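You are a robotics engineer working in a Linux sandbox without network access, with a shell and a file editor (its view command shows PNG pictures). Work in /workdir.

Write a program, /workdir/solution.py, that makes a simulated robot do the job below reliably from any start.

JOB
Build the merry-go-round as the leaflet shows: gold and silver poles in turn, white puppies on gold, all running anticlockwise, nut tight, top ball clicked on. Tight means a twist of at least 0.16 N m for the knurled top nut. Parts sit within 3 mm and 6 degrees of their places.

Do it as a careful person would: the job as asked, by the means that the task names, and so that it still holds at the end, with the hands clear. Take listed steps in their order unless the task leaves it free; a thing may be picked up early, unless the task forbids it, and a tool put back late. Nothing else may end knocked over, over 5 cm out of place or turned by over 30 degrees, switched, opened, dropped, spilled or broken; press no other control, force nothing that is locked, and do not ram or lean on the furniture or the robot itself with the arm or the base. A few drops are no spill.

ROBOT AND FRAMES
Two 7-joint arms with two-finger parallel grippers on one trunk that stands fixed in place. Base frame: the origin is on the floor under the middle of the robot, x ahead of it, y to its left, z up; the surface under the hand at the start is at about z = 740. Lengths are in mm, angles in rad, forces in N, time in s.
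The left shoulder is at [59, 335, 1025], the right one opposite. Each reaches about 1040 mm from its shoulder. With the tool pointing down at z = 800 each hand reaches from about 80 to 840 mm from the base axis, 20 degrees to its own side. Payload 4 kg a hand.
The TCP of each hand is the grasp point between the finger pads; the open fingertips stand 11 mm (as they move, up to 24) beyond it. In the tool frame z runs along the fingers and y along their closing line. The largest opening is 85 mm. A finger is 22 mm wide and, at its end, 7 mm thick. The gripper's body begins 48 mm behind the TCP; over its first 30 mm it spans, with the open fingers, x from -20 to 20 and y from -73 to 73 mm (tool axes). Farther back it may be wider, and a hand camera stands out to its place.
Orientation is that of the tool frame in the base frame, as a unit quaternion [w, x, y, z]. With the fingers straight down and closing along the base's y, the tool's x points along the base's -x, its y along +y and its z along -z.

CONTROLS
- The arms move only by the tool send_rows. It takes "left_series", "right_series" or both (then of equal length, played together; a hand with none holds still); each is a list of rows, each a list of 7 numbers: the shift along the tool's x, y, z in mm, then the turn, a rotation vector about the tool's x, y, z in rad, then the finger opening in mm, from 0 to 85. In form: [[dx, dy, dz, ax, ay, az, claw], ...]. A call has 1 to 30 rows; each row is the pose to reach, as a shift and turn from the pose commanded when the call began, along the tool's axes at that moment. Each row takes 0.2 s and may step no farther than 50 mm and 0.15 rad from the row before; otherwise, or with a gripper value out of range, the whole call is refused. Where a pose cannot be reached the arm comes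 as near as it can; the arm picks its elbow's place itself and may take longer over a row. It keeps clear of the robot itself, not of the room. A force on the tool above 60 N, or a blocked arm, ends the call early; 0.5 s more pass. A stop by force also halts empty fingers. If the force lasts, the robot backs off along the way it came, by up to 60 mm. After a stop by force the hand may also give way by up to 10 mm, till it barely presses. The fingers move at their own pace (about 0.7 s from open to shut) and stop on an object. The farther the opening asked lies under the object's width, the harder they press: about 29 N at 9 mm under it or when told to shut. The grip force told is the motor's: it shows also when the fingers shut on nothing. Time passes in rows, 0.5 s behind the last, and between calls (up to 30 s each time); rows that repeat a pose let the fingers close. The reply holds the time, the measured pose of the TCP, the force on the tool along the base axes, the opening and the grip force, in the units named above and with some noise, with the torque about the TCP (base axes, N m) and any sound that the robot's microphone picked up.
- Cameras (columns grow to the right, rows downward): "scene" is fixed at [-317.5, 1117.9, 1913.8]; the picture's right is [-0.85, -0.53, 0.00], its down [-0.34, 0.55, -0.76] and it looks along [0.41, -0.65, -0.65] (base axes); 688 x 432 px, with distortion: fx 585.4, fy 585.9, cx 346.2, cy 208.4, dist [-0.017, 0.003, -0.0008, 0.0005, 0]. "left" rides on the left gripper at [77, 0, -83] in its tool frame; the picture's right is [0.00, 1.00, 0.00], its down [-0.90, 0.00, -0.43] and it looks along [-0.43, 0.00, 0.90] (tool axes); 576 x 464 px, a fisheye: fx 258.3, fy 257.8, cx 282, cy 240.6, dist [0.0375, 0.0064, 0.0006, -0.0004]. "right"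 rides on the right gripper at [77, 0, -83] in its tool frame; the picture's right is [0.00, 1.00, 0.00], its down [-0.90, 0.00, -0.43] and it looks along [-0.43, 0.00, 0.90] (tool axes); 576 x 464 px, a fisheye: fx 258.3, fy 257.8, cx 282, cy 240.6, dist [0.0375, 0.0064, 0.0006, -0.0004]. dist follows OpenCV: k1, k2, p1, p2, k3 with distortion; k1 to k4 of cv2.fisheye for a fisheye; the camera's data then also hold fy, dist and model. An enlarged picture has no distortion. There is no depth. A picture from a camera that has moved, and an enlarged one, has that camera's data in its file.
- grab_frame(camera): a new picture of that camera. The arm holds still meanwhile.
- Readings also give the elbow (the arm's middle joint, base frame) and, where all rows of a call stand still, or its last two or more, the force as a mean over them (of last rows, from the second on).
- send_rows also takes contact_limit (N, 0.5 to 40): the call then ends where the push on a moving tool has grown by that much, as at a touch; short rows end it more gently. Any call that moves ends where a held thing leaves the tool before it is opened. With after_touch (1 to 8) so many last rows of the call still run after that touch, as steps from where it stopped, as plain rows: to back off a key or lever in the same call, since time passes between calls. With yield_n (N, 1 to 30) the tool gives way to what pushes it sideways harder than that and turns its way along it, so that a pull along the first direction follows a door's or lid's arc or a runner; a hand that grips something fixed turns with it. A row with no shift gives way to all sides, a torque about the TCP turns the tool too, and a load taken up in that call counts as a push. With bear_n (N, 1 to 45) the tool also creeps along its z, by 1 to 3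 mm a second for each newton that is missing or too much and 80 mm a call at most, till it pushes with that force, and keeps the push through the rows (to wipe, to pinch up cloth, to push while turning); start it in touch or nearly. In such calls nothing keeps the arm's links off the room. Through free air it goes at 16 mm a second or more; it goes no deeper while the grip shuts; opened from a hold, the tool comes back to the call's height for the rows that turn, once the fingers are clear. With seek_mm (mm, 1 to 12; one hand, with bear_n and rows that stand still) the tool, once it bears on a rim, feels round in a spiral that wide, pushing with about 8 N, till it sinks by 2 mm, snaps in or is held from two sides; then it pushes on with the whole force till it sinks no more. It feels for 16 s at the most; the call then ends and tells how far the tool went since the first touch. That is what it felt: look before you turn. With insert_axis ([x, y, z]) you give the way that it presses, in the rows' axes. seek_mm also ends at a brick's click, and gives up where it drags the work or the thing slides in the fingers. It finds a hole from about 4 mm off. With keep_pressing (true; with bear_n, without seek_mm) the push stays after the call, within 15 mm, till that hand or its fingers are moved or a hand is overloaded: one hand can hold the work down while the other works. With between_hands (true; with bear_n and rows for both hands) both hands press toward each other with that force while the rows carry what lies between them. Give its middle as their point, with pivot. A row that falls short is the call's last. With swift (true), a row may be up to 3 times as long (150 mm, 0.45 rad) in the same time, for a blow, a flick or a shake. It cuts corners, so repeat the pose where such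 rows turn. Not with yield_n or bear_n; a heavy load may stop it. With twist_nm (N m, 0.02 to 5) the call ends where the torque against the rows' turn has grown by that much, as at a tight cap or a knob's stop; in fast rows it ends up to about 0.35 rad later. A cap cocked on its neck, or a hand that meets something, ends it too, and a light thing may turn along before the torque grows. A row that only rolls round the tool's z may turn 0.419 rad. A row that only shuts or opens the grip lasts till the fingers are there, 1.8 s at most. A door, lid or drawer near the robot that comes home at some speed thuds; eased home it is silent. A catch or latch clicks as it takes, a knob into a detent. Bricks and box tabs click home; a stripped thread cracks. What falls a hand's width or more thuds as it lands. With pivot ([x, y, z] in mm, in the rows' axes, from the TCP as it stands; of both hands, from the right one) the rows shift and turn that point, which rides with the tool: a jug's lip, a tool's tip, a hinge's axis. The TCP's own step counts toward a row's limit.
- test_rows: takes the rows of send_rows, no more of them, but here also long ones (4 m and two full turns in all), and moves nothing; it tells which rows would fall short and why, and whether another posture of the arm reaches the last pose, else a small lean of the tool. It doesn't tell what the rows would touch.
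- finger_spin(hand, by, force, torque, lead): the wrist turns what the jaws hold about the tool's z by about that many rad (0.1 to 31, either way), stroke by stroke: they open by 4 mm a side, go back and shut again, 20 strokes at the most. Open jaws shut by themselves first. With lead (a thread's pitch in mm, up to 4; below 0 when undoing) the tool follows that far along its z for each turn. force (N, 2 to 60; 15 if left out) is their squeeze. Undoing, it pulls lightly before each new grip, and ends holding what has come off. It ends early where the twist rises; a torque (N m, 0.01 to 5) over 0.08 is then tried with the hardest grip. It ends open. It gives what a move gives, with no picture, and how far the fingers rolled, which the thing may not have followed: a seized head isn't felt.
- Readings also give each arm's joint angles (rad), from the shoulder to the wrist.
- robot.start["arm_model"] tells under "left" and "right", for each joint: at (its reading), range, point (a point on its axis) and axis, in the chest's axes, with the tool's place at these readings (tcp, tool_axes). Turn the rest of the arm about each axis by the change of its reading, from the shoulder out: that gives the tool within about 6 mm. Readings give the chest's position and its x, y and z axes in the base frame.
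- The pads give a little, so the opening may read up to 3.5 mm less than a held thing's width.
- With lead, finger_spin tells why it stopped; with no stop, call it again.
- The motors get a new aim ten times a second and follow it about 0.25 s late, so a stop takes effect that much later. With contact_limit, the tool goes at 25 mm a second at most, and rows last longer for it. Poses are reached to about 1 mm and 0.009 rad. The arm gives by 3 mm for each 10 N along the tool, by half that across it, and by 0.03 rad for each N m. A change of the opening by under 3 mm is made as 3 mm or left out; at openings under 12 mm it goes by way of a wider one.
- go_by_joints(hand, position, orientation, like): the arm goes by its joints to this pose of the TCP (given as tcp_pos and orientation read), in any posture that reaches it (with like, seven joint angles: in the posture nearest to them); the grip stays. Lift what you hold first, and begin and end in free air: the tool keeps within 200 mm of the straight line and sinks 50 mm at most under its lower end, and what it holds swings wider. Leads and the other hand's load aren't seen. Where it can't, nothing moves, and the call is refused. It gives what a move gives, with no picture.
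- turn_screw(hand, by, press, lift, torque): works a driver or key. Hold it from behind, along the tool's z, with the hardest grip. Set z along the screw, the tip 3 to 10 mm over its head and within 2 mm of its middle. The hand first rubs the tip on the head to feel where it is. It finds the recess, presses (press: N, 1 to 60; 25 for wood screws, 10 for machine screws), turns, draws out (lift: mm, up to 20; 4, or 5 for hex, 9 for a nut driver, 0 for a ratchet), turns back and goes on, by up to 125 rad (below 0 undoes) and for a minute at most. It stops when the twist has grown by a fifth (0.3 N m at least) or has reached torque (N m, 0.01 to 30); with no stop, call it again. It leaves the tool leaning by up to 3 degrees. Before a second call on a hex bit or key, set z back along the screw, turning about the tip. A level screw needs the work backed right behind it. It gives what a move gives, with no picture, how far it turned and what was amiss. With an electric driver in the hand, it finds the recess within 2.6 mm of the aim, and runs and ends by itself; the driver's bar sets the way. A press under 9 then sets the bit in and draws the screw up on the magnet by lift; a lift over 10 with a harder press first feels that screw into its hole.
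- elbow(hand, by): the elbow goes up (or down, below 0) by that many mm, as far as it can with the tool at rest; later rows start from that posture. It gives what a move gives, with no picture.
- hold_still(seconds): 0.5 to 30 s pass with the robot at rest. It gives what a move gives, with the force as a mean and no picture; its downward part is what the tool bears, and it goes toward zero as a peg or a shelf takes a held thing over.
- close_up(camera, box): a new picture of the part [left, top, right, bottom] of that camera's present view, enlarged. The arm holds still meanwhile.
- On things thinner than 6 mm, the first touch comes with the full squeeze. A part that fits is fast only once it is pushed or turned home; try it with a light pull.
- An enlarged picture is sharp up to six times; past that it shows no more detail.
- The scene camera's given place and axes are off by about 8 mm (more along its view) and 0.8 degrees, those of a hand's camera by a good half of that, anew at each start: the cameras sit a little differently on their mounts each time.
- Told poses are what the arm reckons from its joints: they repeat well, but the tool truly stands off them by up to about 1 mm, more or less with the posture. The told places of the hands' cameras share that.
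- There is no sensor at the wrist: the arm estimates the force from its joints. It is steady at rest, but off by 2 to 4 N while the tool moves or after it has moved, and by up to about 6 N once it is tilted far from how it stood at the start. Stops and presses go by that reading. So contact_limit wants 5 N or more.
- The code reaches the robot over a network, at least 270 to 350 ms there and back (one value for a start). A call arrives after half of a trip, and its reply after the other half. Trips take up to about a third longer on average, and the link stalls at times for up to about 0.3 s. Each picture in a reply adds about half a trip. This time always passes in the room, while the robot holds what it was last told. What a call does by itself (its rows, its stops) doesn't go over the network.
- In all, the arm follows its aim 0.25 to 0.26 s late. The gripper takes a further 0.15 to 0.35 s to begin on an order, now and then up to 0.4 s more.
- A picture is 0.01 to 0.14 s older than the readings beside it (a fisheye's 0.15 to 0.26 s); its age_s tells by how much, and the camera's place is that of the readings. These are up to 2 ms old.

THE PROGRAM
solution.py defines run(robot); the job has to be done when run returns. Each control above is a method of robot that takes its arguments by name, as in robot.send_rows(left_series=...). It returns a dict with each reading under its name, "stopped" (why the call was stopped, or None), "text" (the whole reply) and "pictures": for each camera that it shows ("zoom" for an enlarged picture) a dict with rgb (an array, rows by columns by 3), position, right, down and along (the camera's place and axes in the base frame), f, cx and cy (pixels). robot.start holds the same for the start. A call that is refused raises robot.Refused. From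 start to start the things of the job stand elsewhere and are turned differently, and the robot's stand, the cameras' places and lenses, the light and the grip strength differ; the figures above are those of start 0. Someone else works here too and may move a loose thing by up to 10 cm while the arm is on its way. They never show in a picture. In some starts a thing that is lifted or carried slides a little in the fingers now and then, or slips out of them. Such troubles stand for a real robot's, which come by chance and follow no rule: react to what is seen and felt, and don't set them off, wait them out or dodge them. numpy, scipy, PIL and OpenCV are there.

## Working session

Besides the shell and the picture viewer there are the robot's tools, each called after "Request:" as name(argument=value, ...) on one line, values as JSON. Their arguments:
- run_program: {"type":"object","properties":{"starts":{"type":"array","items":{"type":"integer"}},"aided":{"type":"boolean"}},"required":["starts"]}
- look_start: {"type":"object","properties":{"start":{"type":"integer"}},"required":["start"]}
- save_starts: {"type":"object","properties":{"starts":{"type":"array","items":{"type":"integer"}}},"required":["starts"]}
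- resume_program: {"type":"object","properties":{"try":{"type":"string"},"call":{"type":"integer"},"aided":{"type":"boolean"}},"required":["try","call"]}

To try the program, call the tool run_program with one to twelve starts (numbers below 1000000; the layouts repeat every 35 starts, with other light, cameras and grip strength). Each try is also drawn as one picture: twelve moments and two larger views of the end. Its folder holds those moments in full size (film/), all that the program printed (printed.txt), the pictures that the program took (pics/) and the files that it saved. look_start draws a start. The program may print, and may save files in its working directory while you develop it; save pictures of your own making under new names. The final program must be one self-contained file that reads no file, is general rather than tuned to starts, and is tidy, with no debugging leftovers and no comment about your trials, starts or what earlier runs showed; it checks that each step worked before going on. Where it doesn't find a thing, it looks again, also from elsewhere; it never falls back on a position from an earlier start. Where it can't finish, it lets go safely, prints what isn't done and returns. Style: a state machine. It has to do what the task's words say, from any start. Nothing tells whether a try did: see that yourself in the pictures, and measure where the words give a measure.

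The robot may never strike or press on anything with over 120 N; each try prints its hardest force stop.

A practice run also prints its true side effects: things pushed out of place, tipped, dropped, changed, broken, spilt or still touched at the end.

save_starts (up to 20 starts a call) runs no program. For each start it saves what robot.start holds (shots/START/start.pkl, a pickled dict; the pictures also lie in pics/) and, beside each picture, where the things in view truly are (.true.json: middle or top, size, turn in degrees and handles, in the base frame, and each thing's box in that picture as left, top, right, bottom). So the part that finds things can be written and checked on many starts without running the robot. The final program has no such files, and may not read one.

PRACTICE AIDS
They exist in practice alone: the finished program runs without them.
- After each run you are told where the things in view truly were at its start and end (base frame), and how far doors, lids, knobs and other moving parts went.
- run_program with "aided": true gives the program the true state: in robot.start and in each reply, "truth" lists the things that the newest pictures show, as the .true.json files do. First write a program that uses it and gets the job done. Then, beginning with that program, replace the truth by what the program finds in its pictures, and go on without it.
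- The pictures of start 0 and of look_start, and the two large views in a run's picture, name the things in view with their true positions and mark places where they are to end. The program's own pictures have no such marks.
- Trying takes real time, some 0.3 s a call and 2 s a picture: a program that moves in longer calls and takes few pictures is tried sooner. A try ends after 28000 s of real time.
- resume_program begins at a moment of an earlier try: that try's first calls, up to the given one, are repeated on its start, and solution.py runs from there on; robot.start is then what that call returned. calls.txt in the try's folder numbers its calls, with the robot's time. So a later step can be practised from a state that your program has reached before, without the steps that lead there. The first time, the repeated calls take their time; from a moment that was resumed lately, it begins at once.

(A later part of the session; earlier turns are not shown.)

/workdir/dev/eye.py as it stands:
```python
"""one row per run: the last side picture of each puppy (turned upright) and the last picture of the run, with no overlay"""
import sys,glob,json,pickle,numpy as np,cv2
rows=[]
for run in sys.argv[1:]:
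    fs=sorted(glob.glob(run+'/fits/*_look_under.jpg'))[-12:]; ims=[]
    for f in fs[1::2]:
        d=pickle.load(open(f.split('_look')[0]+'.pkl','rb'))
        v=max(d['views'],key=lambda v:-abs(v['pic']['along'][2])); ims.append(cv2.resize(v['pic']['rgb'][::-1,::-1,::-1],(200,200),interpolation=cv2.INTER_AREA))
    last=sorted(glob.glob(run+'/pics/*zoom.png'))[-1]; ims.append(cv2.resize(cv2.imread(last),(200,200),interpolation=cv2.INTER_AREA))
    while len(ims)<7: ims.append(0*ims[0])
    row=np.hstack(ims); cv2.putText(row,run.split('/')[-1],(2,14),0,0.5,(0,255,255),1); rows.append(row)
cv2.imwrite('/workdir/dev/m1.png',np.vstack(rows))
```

Request:
run_program(starts=[0,1,2,3,4,5], aided=true)

```text
start 0: the program ran to its end; ended at 1628 s after 714 calls; force stops 0; side effects: none; picture: runs/041_start0/film.png
truly, at the start (base frame, mm): round red base middle [437.0, 11.0, 847.0], turned -108.0 degrees; white bearing ring middle [269.0, -254.0, 762.0], turned -90.0 degrees; teal turntable middle [443.0, 260.0, 772.0], turned -90.0 degrees; gold pole middle [323.0, -145.0, 806.0], turned -90.0 degrees; white wooden puppy middle [317.0, 337.0, 777.0], turned -90.0 degrees; silver pole middle [323.0, -183.0, 806.0], turned -90.0 degrees; brown wooden puppy middle [317.0, 259.0, 777.0], turned -90.0 degrees; gold pole middle [323.0, -259.0, 806.0], turned -90.0 degrees; white wooden puppy middle [317.0, 181.0, 777.0], turned -90.0 degrees; silver pole middle [323.0, -221.0, 806.0], turned -90.0 degrees; brown wooden puppy middle [265.0, 337.0, 777.0], turned -90.0 degrees; gold pole middle [323.0, -297.0, 806.0], turned -90.0 degrees; white wooden puppy middle [265.0, 259.0, 777.0], turned -90.0 degrees; silver pole middle [323.0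, -335.0, 806.0], turned -90.0 degrees; brown wooden puppy middle [265.0, 181.0, 777.0], turned -90.0 degrees; striped drum middle [218.0, -64.0, 763.0], turned -164.0 degrees
truly, at the end (base frame, mm): round red base middle [437.0, 11.0, 847.0], turned -108.0 degrees; teal turntable middle [437.0, 11.0, 786.0], turned -110.0 degrees; gold pole middle [478.0, -38.0, 827.0], turned -140.0 degrees; white wooden puppy middle [317.0, 337.0, 777.0], turned -90.0 degrees; silver pole middle [497.0, 19.0, 827.0], turned -170.0 degrees; brown wooden puppy middle [317.0, 259.0, 777.0], turned -90.0 degrees; gold pole middle [371.0, -1.0, 827.0], turned -170.0 degrees; white wooden puppy middle [317.0, 181.0, 777.0], turned -90.0 degrees; silver pole middle [323.0, -221.0, 806.0], turned -90.0 degrees; brown wooden puppy middle [265.0, 337.0, 777.0], turned -90.0 degrees; gold pole middle [406.0, 111.0, 745.0], turned 30.0 degrees; white wooden puppy middle [265.0, 259.0, 777.0], turned -90.0 degrees; silver pole middle [417.0, -50.0, 827.0], turned 160.0 degrees; brown wooden puppy middle [265.0, 181.0, 777.0], turned -90.0 degrees; striped drum middle [437.0, 11.0, 822.0], turned 101.0 degrees; yellow column middle [437.0, 11.0, 860.0], turned 53.0 degrees
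check: the gold pole is not in its place
inspect: the gold pole is not where it was
choose: the gold pole cannot be gripped
choose: the gold pole cannot be gripped
choose: the gold pole cannot be gripped
choose: the gold pole cannot be gripped
choose: the gold pole cannot be gripped
choose: the gold pole cannot be gripped
Not done: gold pole (choose), silver pole (choose), white puppy (choose), white puppy (choose), white puppy (choose), brown puppy (choose), brown puppy (choose), brown puppy (choose), turntable (review), canopy (choose), bead (choose), nut (choose), nut (screw), turntable (look_under), top ball (choose)
left 15 t 1628.1 real 1936
true twist|lean: s0:0|3 g2:0|1 s4:0|6 g6:17|17 g7:-2|25 g10:0|5 reworks 0

start 1: the program ran to its end; ended at 2330 s after 1014 calls; force stops 0; side effects: none; picture: runs/041_start1/film.png
truly, at the start (base frame, mm): round red base middle [557.0, 13.0, 847.0], turned -6.0 degrees; white bearing ring middle [419.0, -254.0, 762.0], turned -90.0 degrees; teal turntable middle [600.0, 249.0, 772.0], turned -90.0 degrees; gold pole middle [473.0, -145.0, 806.0], turned -90.0 degrees; white wooden puppy middle [474.0, 326.0, 777.0], turned -90.0 degrees; silver pole middle [473.0, -183.0, 806.0], turned -90.0 degrees; brown wooden puppy middle [474.0, 248.0, 777.0], turned -90.0 degrees; gold pole middle [473.0, -259.0, 806.0], turned -90.0 degrees; white wooden puppy middle [474.0, 170.0, 777.0], turned -90.0 degrees; silver pole middle [473.0, -221.0, 806.0], turned -90.0 degrees; brown wooden puppy middle [422.0, 326.0, 777.0], turned -90.0 degrees; gold pole middle [473.0, -297.0, 806.0], turned -90.0 degrees; white wooden puppy middle [422.0, 248.0, 777.0], turned -90.0 degrees; silver pole middle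 [473.0, -335.0, 806.0], turned -90.0 degrees; brown wooden puppy middle [422.0, 170.0, 777.0], turned -90.0 degrees; striped drum middle [401.0, -64.0, 763.0], turned 5.0 degrees
truly, at the end (base frame, mm): round red base middle [557.0, 13.0, 847.0], turned -6.0 degrees; teal turntable middle [557.0, 14.0, 786.0], turned -94.0 degrees; white wooden puppy middle [614.0, 42.0, 836.0], turned 116.0 degrees; gold pole middle [504.0, 50.0, 827.0], turned -34.0 degrees; brown wooden puppy middle [500.0, -15.0, 817.0], turned -64.0 degrees; white wooden puppy middle [503.0, 49.0, 836.0], turned -123.0 degrees; silver pole middle [561.0, 77.0, 827.0], turned 86.0 degrees; brown wooden puppy middle [560.0, 78.0, 817.0], turned 175.0 degrees; striped drum middle [557.0, 14.0, 822.0], turned -103.0 degrees; striped canopy middle [557.0, 14.0, 892.0], turned -36.0 degrees; teal bead middle [557.0, 13.0, 924.0], turned -110.0 degrees; knurled top nut middle [557.0, 13.0, 939.0], turned 11.0 degrees; red top ball middle [557.0, 13.0, 961.0], turned -96.0 degrees
grasp: the gold pole slipped out of the fingers
aim: the base is not where it was
aim: the base is not where it was
left 0 t 2329.9 real 2785
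true twist|lean: g0:0|0 w0:1|0 s2:0|0 b2:0|0 g4:-0|0 w4:0|1 s6:0|0 b6:0|0 g8:-1|1 w8:1|0 s10:-1|0 b10:-1|0 reworks 0

start 2: the program ran to its end; ended at 1955 s after 867 calls; force stops 0; side effects: none; picture: runs/041_start2/film.png
truly, at the start (base frame, mm): round red base middle [545.0, -34.0, 847.0], turned -79.0 degrees; white bearing ring middle [369.0, -304.0, 762.0], turned -90.0 degrees; teal turntable middle [543.0, 210.0, 772.0], turned -90.0 degrees; gold pole middle [423.0, -195.0, 806.0], turned -90.0 degrees; white wooden puppy middle [417.0, 287.0, 777.0], turned -90.0 degrees; silver pole middle [423.0, -233.0, 806.0], turned -90.0 degrees; brown wooden puppy middle [417.0, 209.0, 777.0], turned -90.0 degrees; gold pole middle [423.0, -309.0, 806.0], turned -90.0 degrees; white wooden puppy middle [417.0, 131.0, 777.0], turned -90.0 degrees; silver pole middle [423.0, -271.0, 806.0], turned -90.0 degrees; brown wooden puppy middle [365.0, 287.0, 777.0], turned -90.0 degrees; gold pole middle [423.0, -347.0, 806.0], turned -90.0 degrees; white wooden puppy middle [365.0, 209.0, 777.0], turned -90.0 degrees; silver pole middle [423.0, -385.0, 806.0], turned -90.0 degrees; brown wooden puppy middle [365.0, 131.0, 777.0], turned -90.0 degrees; striped drum middle [336.0, -118.0, 763.0], turned -175.0 degrees
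truly, at the end (base frame, mm): round red base middle [545.0, -34.0, 847.0], turned -79.0 degrees; white bearing ring middle [545.0, -33.0, 768.0], turned -160.0 degrees; teal turntable middle [545.0, -34.0, 786.0], turned -101.0 degrees; gold pole middle [533.0, -97.0, 827.0], turned 169.0 degrees; white wooden puppy middle [534.0, -97.0, 836.0], turned -11.0 degrees; silver pole middle [485.0, -55.0, 827.0], turned 19.0 degrees; brown wooden puppy middle [485.0, -56.0, 817.0], turned -71.0 degrees; white wooden puppy middle [606.0, -12.0, 836.0], turned 110.0 degrees; silver pole middle [594.0, -76.0, 827.0], turned -41.0 degrees; brown wooden puppy middle [556.0, 29.0, 817.0], turned 167.0 degrees; white wooden puppy middle [497.0, 7.0, 836.0], turned -131.0 degrees; silver pole middle [557.0, 29.0, 827.0], turned 77.0 degrees; brown wooden puppy middle [594.0, -75.0, 817.0], turned 49.0 degrees; striped drum middle [545.0, -34.0, 822.0], turned 164.0 degrees; striped canopy middle [546.0, -34.0, 892.0], turned -102.0 degrees; teal bead middle [545.0, -34.0, 924.0], turned -42.0 degrees
left 0 t 1954.8 real 2418
true twist|lean: g0:0|1 w0:0|1 s2:-0|0 b2:0|0 g4:0|0 w4:1|0 s6:-2|0 b6:-1|0 g8:0|1 w8:0|0 s10:0|0 b10:0|1 reworks 0

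start 3: the program ran to its end; ended at 2405 s after 1024 calls; force stops 0; side effects: none; picture: runs/041_start3/film.png
truly, at the start (base frame, mm): round red base middle [485.0, -76.0, 847.0], turned -92.0 degrees; white bearing ring middle [319.0, -354.0, 762.0], turned -90.0 degrees; teal turntable middle [493.0, 160.0, 772.0], turned -90.0 degrees; gold pole middle [373.0, -245.0, 806.0], turned -90.0 degrees; white wooden puppy middle [367.0, 237.0, 777.0], turned -90.0 degrees; silver pole middle [373.0, -283.0, 806.0], turned -90.0 degrees; brown wooden puppy middle [367.0, 159.0, 777.0], turned -90.0 degrees; gold pole middle [373.0, -359.0, 806.0], turned -90.0 degrees; white wooden puppy middle [367.0, 81.0, 777.0], turned -90.0 degrees; silver pole middle [373.0, -321.0, 806.0], turned -90.0 degrees; brown wooden puppy middle [315.0, 237.0, 777.0], turned -90.0 degrees; gold pole middle [373.0, -397.0, 806.0], turned -90.0 degrees; white wooden puppy middle [315.0, 159.0, 777.0], turned -90.0 degrees; silver pole middle [373.0, -435.0, 806.0], turned -90.0 degrees; brown wooden puppy middle [315.0, 81.0, 777.0], turned -90.0 degrees; striped drum middle [322.0, -169.0, 763.0], turned 0.0 degrees
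truly, at the end (base frame, mm): round red base middle [485.0, -76.0, 847.0], turned -92.0 degrees; teal turntable middle [486.0, -76.0, 786.0], turned -87.0 degrees; silver pole middle [432.0, -111.0, 827.0], turned -147.0 degrees; white wooden puppy middle [428.0, -48.0, 836.0], turned -121.0 degrees; brown wooden puppy middle [433.0, -112.0, 817.0], turned -57.0 degrees; striped canopy middle [485.0, -76.0, 892.0], turned -42.0 degrees; teal bead middle [485.0, -76.0, 924.0], turned 70.0 degrees; knurled top nut middle [485.0, -76.0, 947.0], turned -99.0 degrees; red top ball middle [523.0, -450.0, 771.0], turned 67.0 degrees; canopy holder middle [435.0, -340.0, 760.0], turned -90.0 degrees
unscrew: the nut does not come off: the grip shut on nothing
unscrew: the base is not where it was
unscrew: the base is not where it was
unscrew: the base is not where it was
unscrew: the base is not where it was
unscrew: the base is not where it was
unscrew: the base is not where it was
unscrew: the base is not where it was
unscrew: the base is not where it was
Not done: nut (unscrew), nut (take_off), bead (take_off), canopy (take_off), turntable (review), canopy (choose), bead (choose), nut (choose), nut (screw), turntable (look_under), top ball (choose)
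left 11 t 2405.1 real 3240
true twist|lean: g0:-1|0 w0:-6|0 s2:0|0 b2:0|1 g4:-0|0 w4:0|0 s6:-5|0 b6:-6|0 g8:-2|0 w8:-4|0 s10:0|0 b10:0|1 reworks 1

start 4: the program ran to its end; ended at 1983 s after 889 calls; force stops 0; side effects: none; picture: runs/041_start4/film.png
truly, at the start (base frame, mm): round red base middle [562.0, 10.0, 847.0], turned -91.0 degrees; white bearing ring middle [419.0, -254.0, 762.0], turned -90.0 degrees; teal turntable middle [593.0, 260.0, 772.0], turned -90.0 degrees; gold pole middle [473.0, -145.0, 806.0], turned -90.0 degrees; white wooden puppy middle [467.0, 337.0, 777.0], turned -90.0 degrees; silver pole middle [473.0, -183.0, 806.0], turned -90.0 degrees; brown wooden puppy middle [467.0, 259.0, 777.0], turned -90.0 degrees; gold pole middle [473.0, -259.0, 806.0], turned -90.0 degrees; white wooden puppy middle [467.0, 181.0, 777.0], turned -90.0 degrees; silver pole middle [473.0, -221.0, 806.0], turned -90.0 degrees; brown wooden puppy middle [415.0, 337.0, 777.0], turned -90.0 degrees; gold pole middle [473.0, -297.0, 806.0], turned -90.0 degrees; white wooden puppy middle [415.0, 259.0, 777.0], turned -90.0 degrees; silver pole middle [473.0, -335.0, 806.0], turned -90.0 degrees; brown wooden puppy middle [415.0, 181.0, 777.0], turned -90.0 degrees; striped drum middle [422.0, -65.0, 763.0], turned -2.0 degrees
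truly, at the end (base frame, mm): round red base middle [562.0, 10.0, 847.0], turned -91.0 degrees; teal turntable middle [562.0, 11.0, 786.0], turned -104.0 degrees; gold pole middle [517.0, 55.0, 827.0], turned -135.0 degrees; white wooden puppy middle [624.0, 28.0, 836.0], turned 105.0 degrees; silver pole middle [578.0, 73.0, 827.0], turned 76.0 degrees; brown wooden puppy middle [501.0, -7.0, 817.0], turned -75.0 degrees; gold pole middle [546.0, -51.0, 827.0], turned -104.0 degrees; white wooden puppy middle [516.0, 55.0, 836.0], turned -135.0 degrees; silver pole middle [608.0, -34.0, 827.0], turned -45.0 degrees; brown wooden puppy middle [577.0, 73.0, 817.0], turned 166.0 degrees; gold pole middle [624.0, 27.0, 827.0], turned -74.0 degrees; white wooden puppy middle [547.0, -52.0, 836.0], turned -14.0 degrees; silver pole middle [501.0, -7.0, 827.0], turned 15.0 degrees; brown wooden puppy middle [608.0, -34.0, 817.0], turned 46.0 degrees; striped drum middle [562.0, 10.0, 822.0], turned -131.0 degrees; yellow column middle [562.0, 10.0, 860.0], turned 76.0 degrees
aim: the base is not where it was
left 0 t 1982.4 real 2404
true twist|lean: g0:0|1 w0:0|1 s2:0|0 b2:-1|0 g4:0|1 w4:-1|0 s6:1|0 b6:0|0 g8:0|0 w8:-1|1 s10:0|1 b10:-1|1 reworks 0

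start 5: the program ran to its end; ended at 2081 s after 935 calls; force stops 0; side effects: none; picture: runs/041_start5/film.png
truly, at the start (base frame, mm): round red base middle [541.0, -37.0, 847.0], turned 100.0 degrees; white bearing ring middle [369.0, -304.0, 762.0], turned -90.0 degrees; teal turntable middle [543.0, 210.0, 772.0], turned -90.0 degrees; gold pole middle [423.0, -195.0, 806.0], turned -90.0 degrees; white wooden puppy middle [417.0, 287.0, 777.0], turned -90.0 degrees; silver pole middle [423.0, -233.0, 806.0], turned -90.0 degrees; brown wooden puppy middle [417.0, 209.0, 777.0], turned -90.0 degrees; gold pole middle [423.0, -309.0, 806.0], turned -90.0 degrees; white wooden puppy middle [417.0, 131.0, 777.0], turned -90.0 degrees; silver pole middle [423.0, -271.0, 806.0], turned -90.0 degrees; brown wooden puppy middle [365.0, 287.0, 777.0], turned -90.0 degrees; gold pole middle [423.0, -347.0, 806.0], turned -90.0 degrees; white wooden puppy middle [365.0, 209.0, 777.0], turned -90.0 degrees; silver pole middle [423.0, -385.0, 806.0], turned -90.0 degrees; brown wooden puppy middle [365.0, 131.0, 777.0], turned -90.0 degrees; striped drum middle [368.0, -126.0, 763.0], turned -176.0 degrees
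truly, at the end (base frame, mm): round red base middle [542.0, -37.0, 847.0], turned 100.0 degrees; teal turntable middle [542.0, -36.0, 786.0], turned -88.0 degrees; gold pole middle [596.0, -2.0, 827.0], turned 32.0 degrees; white wooden puppy middle [485.0, -6.0, 836.0], turned -118.0 degrees; silver pole middle [488.0, -70.0, 827.0], turned -148.0 degrees; brown wooden puppy middle [488.0, -71.0, 817.0], turned -59.0 degrees; white wooden puppy middle [596.0, -2.0, 836.0], turned 122.0 degrees; silver pole middle [598.0, -66.0, 827.0], turned -28.0 degrees; brown wooden puppy middle [599.0, -66.0, 817.0], turned 62.0 degrees; gold pole middle [544.0, -100.0, 827.0], turned -178.0 degrees; white wooden puppy middle [545.0, -100.0, 836.0], turned 1.0 degrees; silver pole middle [540.0, 27.0, 827.0], turned 2.0 degrees; brown wooden puppy middle [539.0, 28.0, 817.0], turned -178.0 degrees; striped drum middle [542.0, -36.0, 822.0], turned -82.0 degrees; yellow column middle [542.0, -37.0, 860.0], turned 62.0 degrees; striped canopy middle [542.0, -36.0, 892.0], turned -103.0 degrees
insert: the turntable slipped out of the fingers
grasp: the silver pole slipped out of the fingers
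insert: the white puppy slipped out of the fingers
a white puppy could not be looked at again: there is no clear view
left 0 t 2081.3 real 2554
true twist|lean: g0:0|1 w0:-1|0 s2:0|0 b2:0|0 g4:0|0 w4:1|1 s6:0|0 b6:0|0 g8:0|0 w8:1|1 s10:1|0 b10:0|1 reworks 0
```

```bash
cd /workdir; python3 dev/eye.py runs/041_start[1245]; python3 dev/sl.py runs/041_start0 | tail -32 | cut -c1-520; echo; grep -n "UNDER\|TWIST\|finger_spin\|!!" runs/041_start3/log.txt | cut -c1-150,330-420 | tail -42
```

```text
    m66:.91/18.3
[617 1366s] gold pole:
    truth leans [('g', -50, 0), ('s', 8, 5), ('g', -170, 4), ('s', -108, 3)] table -110.0 0
   
    !! choose: the gold pole cannot be gripped
    <recover@617> <search@617>
    moved: [('gold pole', [406, 111, 746], [424, 122, 746], 93)]
   
[637 1408s] gold pole:
    truth leans [('g', -50, 0), ('s', 8, 5), ('g', -170, 4), ('s', -108, 3)] table -110.0 0
    m67:.75/12.7
[645 1451s] gold pole:
    truth leans [('g', -50, 0), ('s', 8, 5), ('g', -170, 4), ('s', -108, 3)] table -110.0 0
    l68:.90 m69:.90/10.0
[658 1480s] gold pole:
    truth leans [('g', -50, 0), ('s', 8, 5), ('g', -170, 4), ('s', -108, 3)] table -110.0 0
   
    !! choose: the gold pole cannot be gripped
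    <recover@658> <search@658>
    moved: [('gold pole', [405, 110, 747], [427, 122, 746], 93)]
   
[687 1527s] gold pole:
    truth leans [('g', -50, 0), ('s', 8, 5), ('g', -170, 4), ('s', -108, 3)] table -110.0 0
    m70:.88/15.4
[697 1592s] gold pole:
    truth leans [('g', -50, 0), ('s', 8, 5), ('g', -170, 4), ('s', -108, 3)] table -110.0 0
    l71:.95 m72:.89/8.7
[710 1622s] gold pole:
    truth leans [('g', -50, 0), ('s', 8, 5), ('g', -170, 4), ('s', -108, 3)] table -110.0 0
    <give_up@710>
    !! Not done: gold pole (choose), silver pole (choose), white puppy (choose), white puppy (choose), white puppy (choose), brown puppy (choose), brown puppy (choose), brown puppy (choose), turntable (review), canopy (choose), bead (choose), nut (choose), nut (screw), turntable (look_under), top ball (choose)
   

301:   UNDER review white puppy q=0.83 twist=0.2 astray=0.2 lean=0.4 true=[(0.0, 0)]
303:   UNDER review brown puppy q=0.85 twist=-0.0 astray=0.1 lean=0.2 true=[(0.0, 0)]
305:   UNDER review white puppy q=0.89 twist=0.2 astray=0.1 lean=0.2 true=[(0.0, 1)]
307:   UNDER review brown puppy q=0.88 twist=0.1 astray=0.4 lean=0.4 true=[(0.0, 1)]
309:   UNDER review white puppy q=0.87 twist=0.1 astray=0.2 lean=0.0 true=[(0.0, 0)]
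311:   UNDER review brown puppy q=0.88 twist=-0.1 astray=0.3 lean=0.6 true=[(0.0, 1)]
359:   TWIST call 719 send_rows insert nut ('white', 8) at 154: (0.0, 1) -> (-4.0, 0)
360:   TWIST call 719 send_rows insert nut ('gold', 8) at 153: (0.0, 0) -> (-2.0, 0)
371:   TWIST call 735 finger_spin screw nut ('white', 0) at -86: (0.0, 0) -> (-6.0, 0)
372:   call 735 finger_spin stopped=None {'fingers rolled': 16.005, 'strokes': 6}  right: F=[0.3, -1.5, -0.2] w=41.5 p=[485.8, -75.2, 965.5]
373:   call 736 finger_spin stopped=None {'fingers rolled': 13.788, 'strokes': 5}  right: F=[-1.0, 0.4, 0.2] w=41.5 p=[485.5, -75.6, 962.9]
374:   call 737 finger_spin stopped=the twist at the wrist rose to the torque asked for {'fingers rolled': 7.662, 'strokes': 5}  right: F=[-1.2, -1.5,
383:   UNDER look_under white puppy q=0.75 twist=-5.9 astray=0.2 lean=0.1 true=[(-6.0, 0)]
389:   call 758 finger_spin stopped=None {'fingers rolled': -16.005, 'strokes': 6} t: 1768.1 left_tcp_pos: [299.9, 460.4, 1084.8] left_orientation: [0-75.2, 965.2]
390:   call 759 finger_spin stopped=None {'fingers rolled': -12.566, 'strokes': 5} t: 1838.2 left_tcp_pos: [299.9, 460.4, 1084.8] left_orientation: [0-75.1, 968.8]
391:   call 760 finger_spin stopped=None {'fingers rolled': -10.821, 'strokes': 6} t: 1917.9 left_tcp_pos: [299.9, 460.4, 1084.8] left_orientation: [05.0, 972.2]
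392:   TWIST call 761 finger_spin unscrew nut ('brown', 6) at 94: (0.0, 0) -> (-6.0, 0)
393:   TWIST call 761 finger_spin unscrew nut ('silver', 6) at 94: (1.0, 0) -> (-5.0, 0)
394:   call 761 finger_spin stopped=the grip shut on nothing {'fingers rolled': -1.868, 'strokes': 3} t: 1950.7 left_tcp_pos: [299.9, 460.4, 1084.8] lw=0.0 p=[485.7, -74.5, 978.4]
395:  !! unscrew: the nut does not come off: the grip shut on nothing
402:  !! unscrew: the base is not where it was
411:  !! unscrew: the base is not where it was
420:  !! unscrew: the base is not where it was
429:  !! unscrew: the base is not where it was
438:  !! unscrew: the base is not where it was
447:  !! unscrew: the base is not where it was
456:  !! unscrew: the base is not where it was
465:  !! unscrew: the base is not where it was
468:  !! Not done: nut (unscrew), nut (take_off), bead (take_off), canopy (take_off), turntable (review), canopy (choose), bead (choose), nut (choose)
```

View /workdir/dev/m1.png

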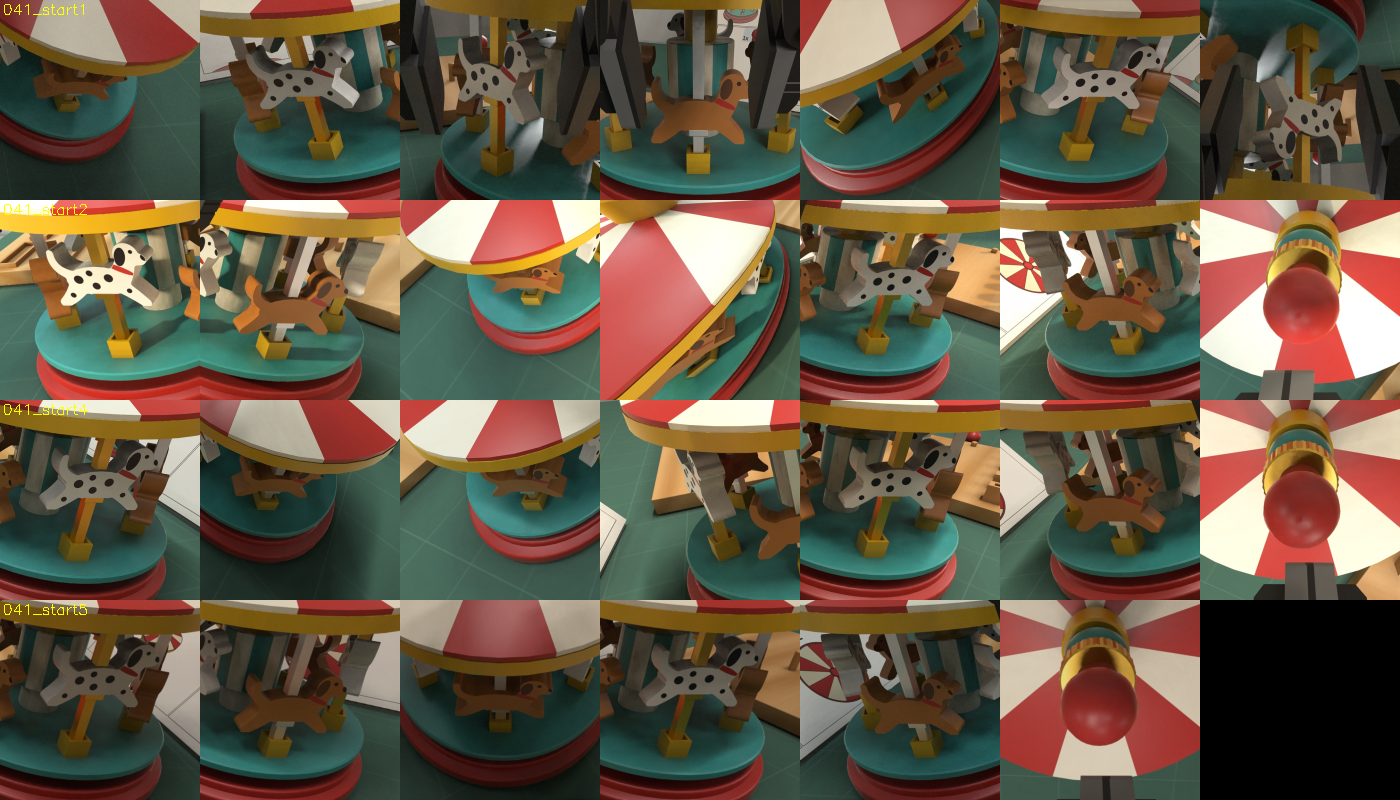

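```bash
cd /workdir; ls; ls dev dev/src; wc -l dev/src/*.py; cat solution.py
```

```text
dev
pics
runs
shots
solution.py
start0
dev:
__pycache__
build.py
cal1.py
cal2.py
col1.py
core0.py
corr7.pkl
dims.py
dims2.py
dims3.py
dv.py
ed.py
errs.py
ev.py
exp_ball.py
exp_twist.py
eye.py
grip1.py
harness.py
lib0.py
m1.png
m2.png
mont.py
ortho0.py
prog.py
showlog.py
sl.py
solution_v5.py
src
src_v2
src_v3
src_v4
src_v5
src_v6
stub.py
summ.py
t1.py
t10.py
t11.py
t12.py
t13.py
t14.py
t15.py
t16.py
t17.py
t18.py
t19.py
t2.py
t20.py
t21.py
t22.py
t23.py
t24.py
t25.py
t26.py
t27.py
t28.py
t29.py
t3.py
t30.py
t31.py
t32.py
t33.py
t4.py
t5.py
t6.py
t7.py
t8.py
t9.py
t_arm.py
t_c.py
t_show.py

dev/src:
00_header.py
10_geometry.py
15_arm.py
20_parts.py
30_vision.py
50_hand.py
55_find.py
60_plan.py
70_job.py
    14 dev/src/00_header.py
   295 dev/src/10_geometry.py
   121 dev/src/15_arm.py
   212 dev/src/20_parts.py
   272 dev/src/30_vision.py
   286 dev/src/50_hand.py
   173 dev/src/55_find.py
   144 dev/src/60_plan.py
   701 dev/src/70_job.py
  2218 total
import sys; sys.path.insert(0,'/workdir/dev')
import harness
def run(robot):
    harness.go(robot)
```

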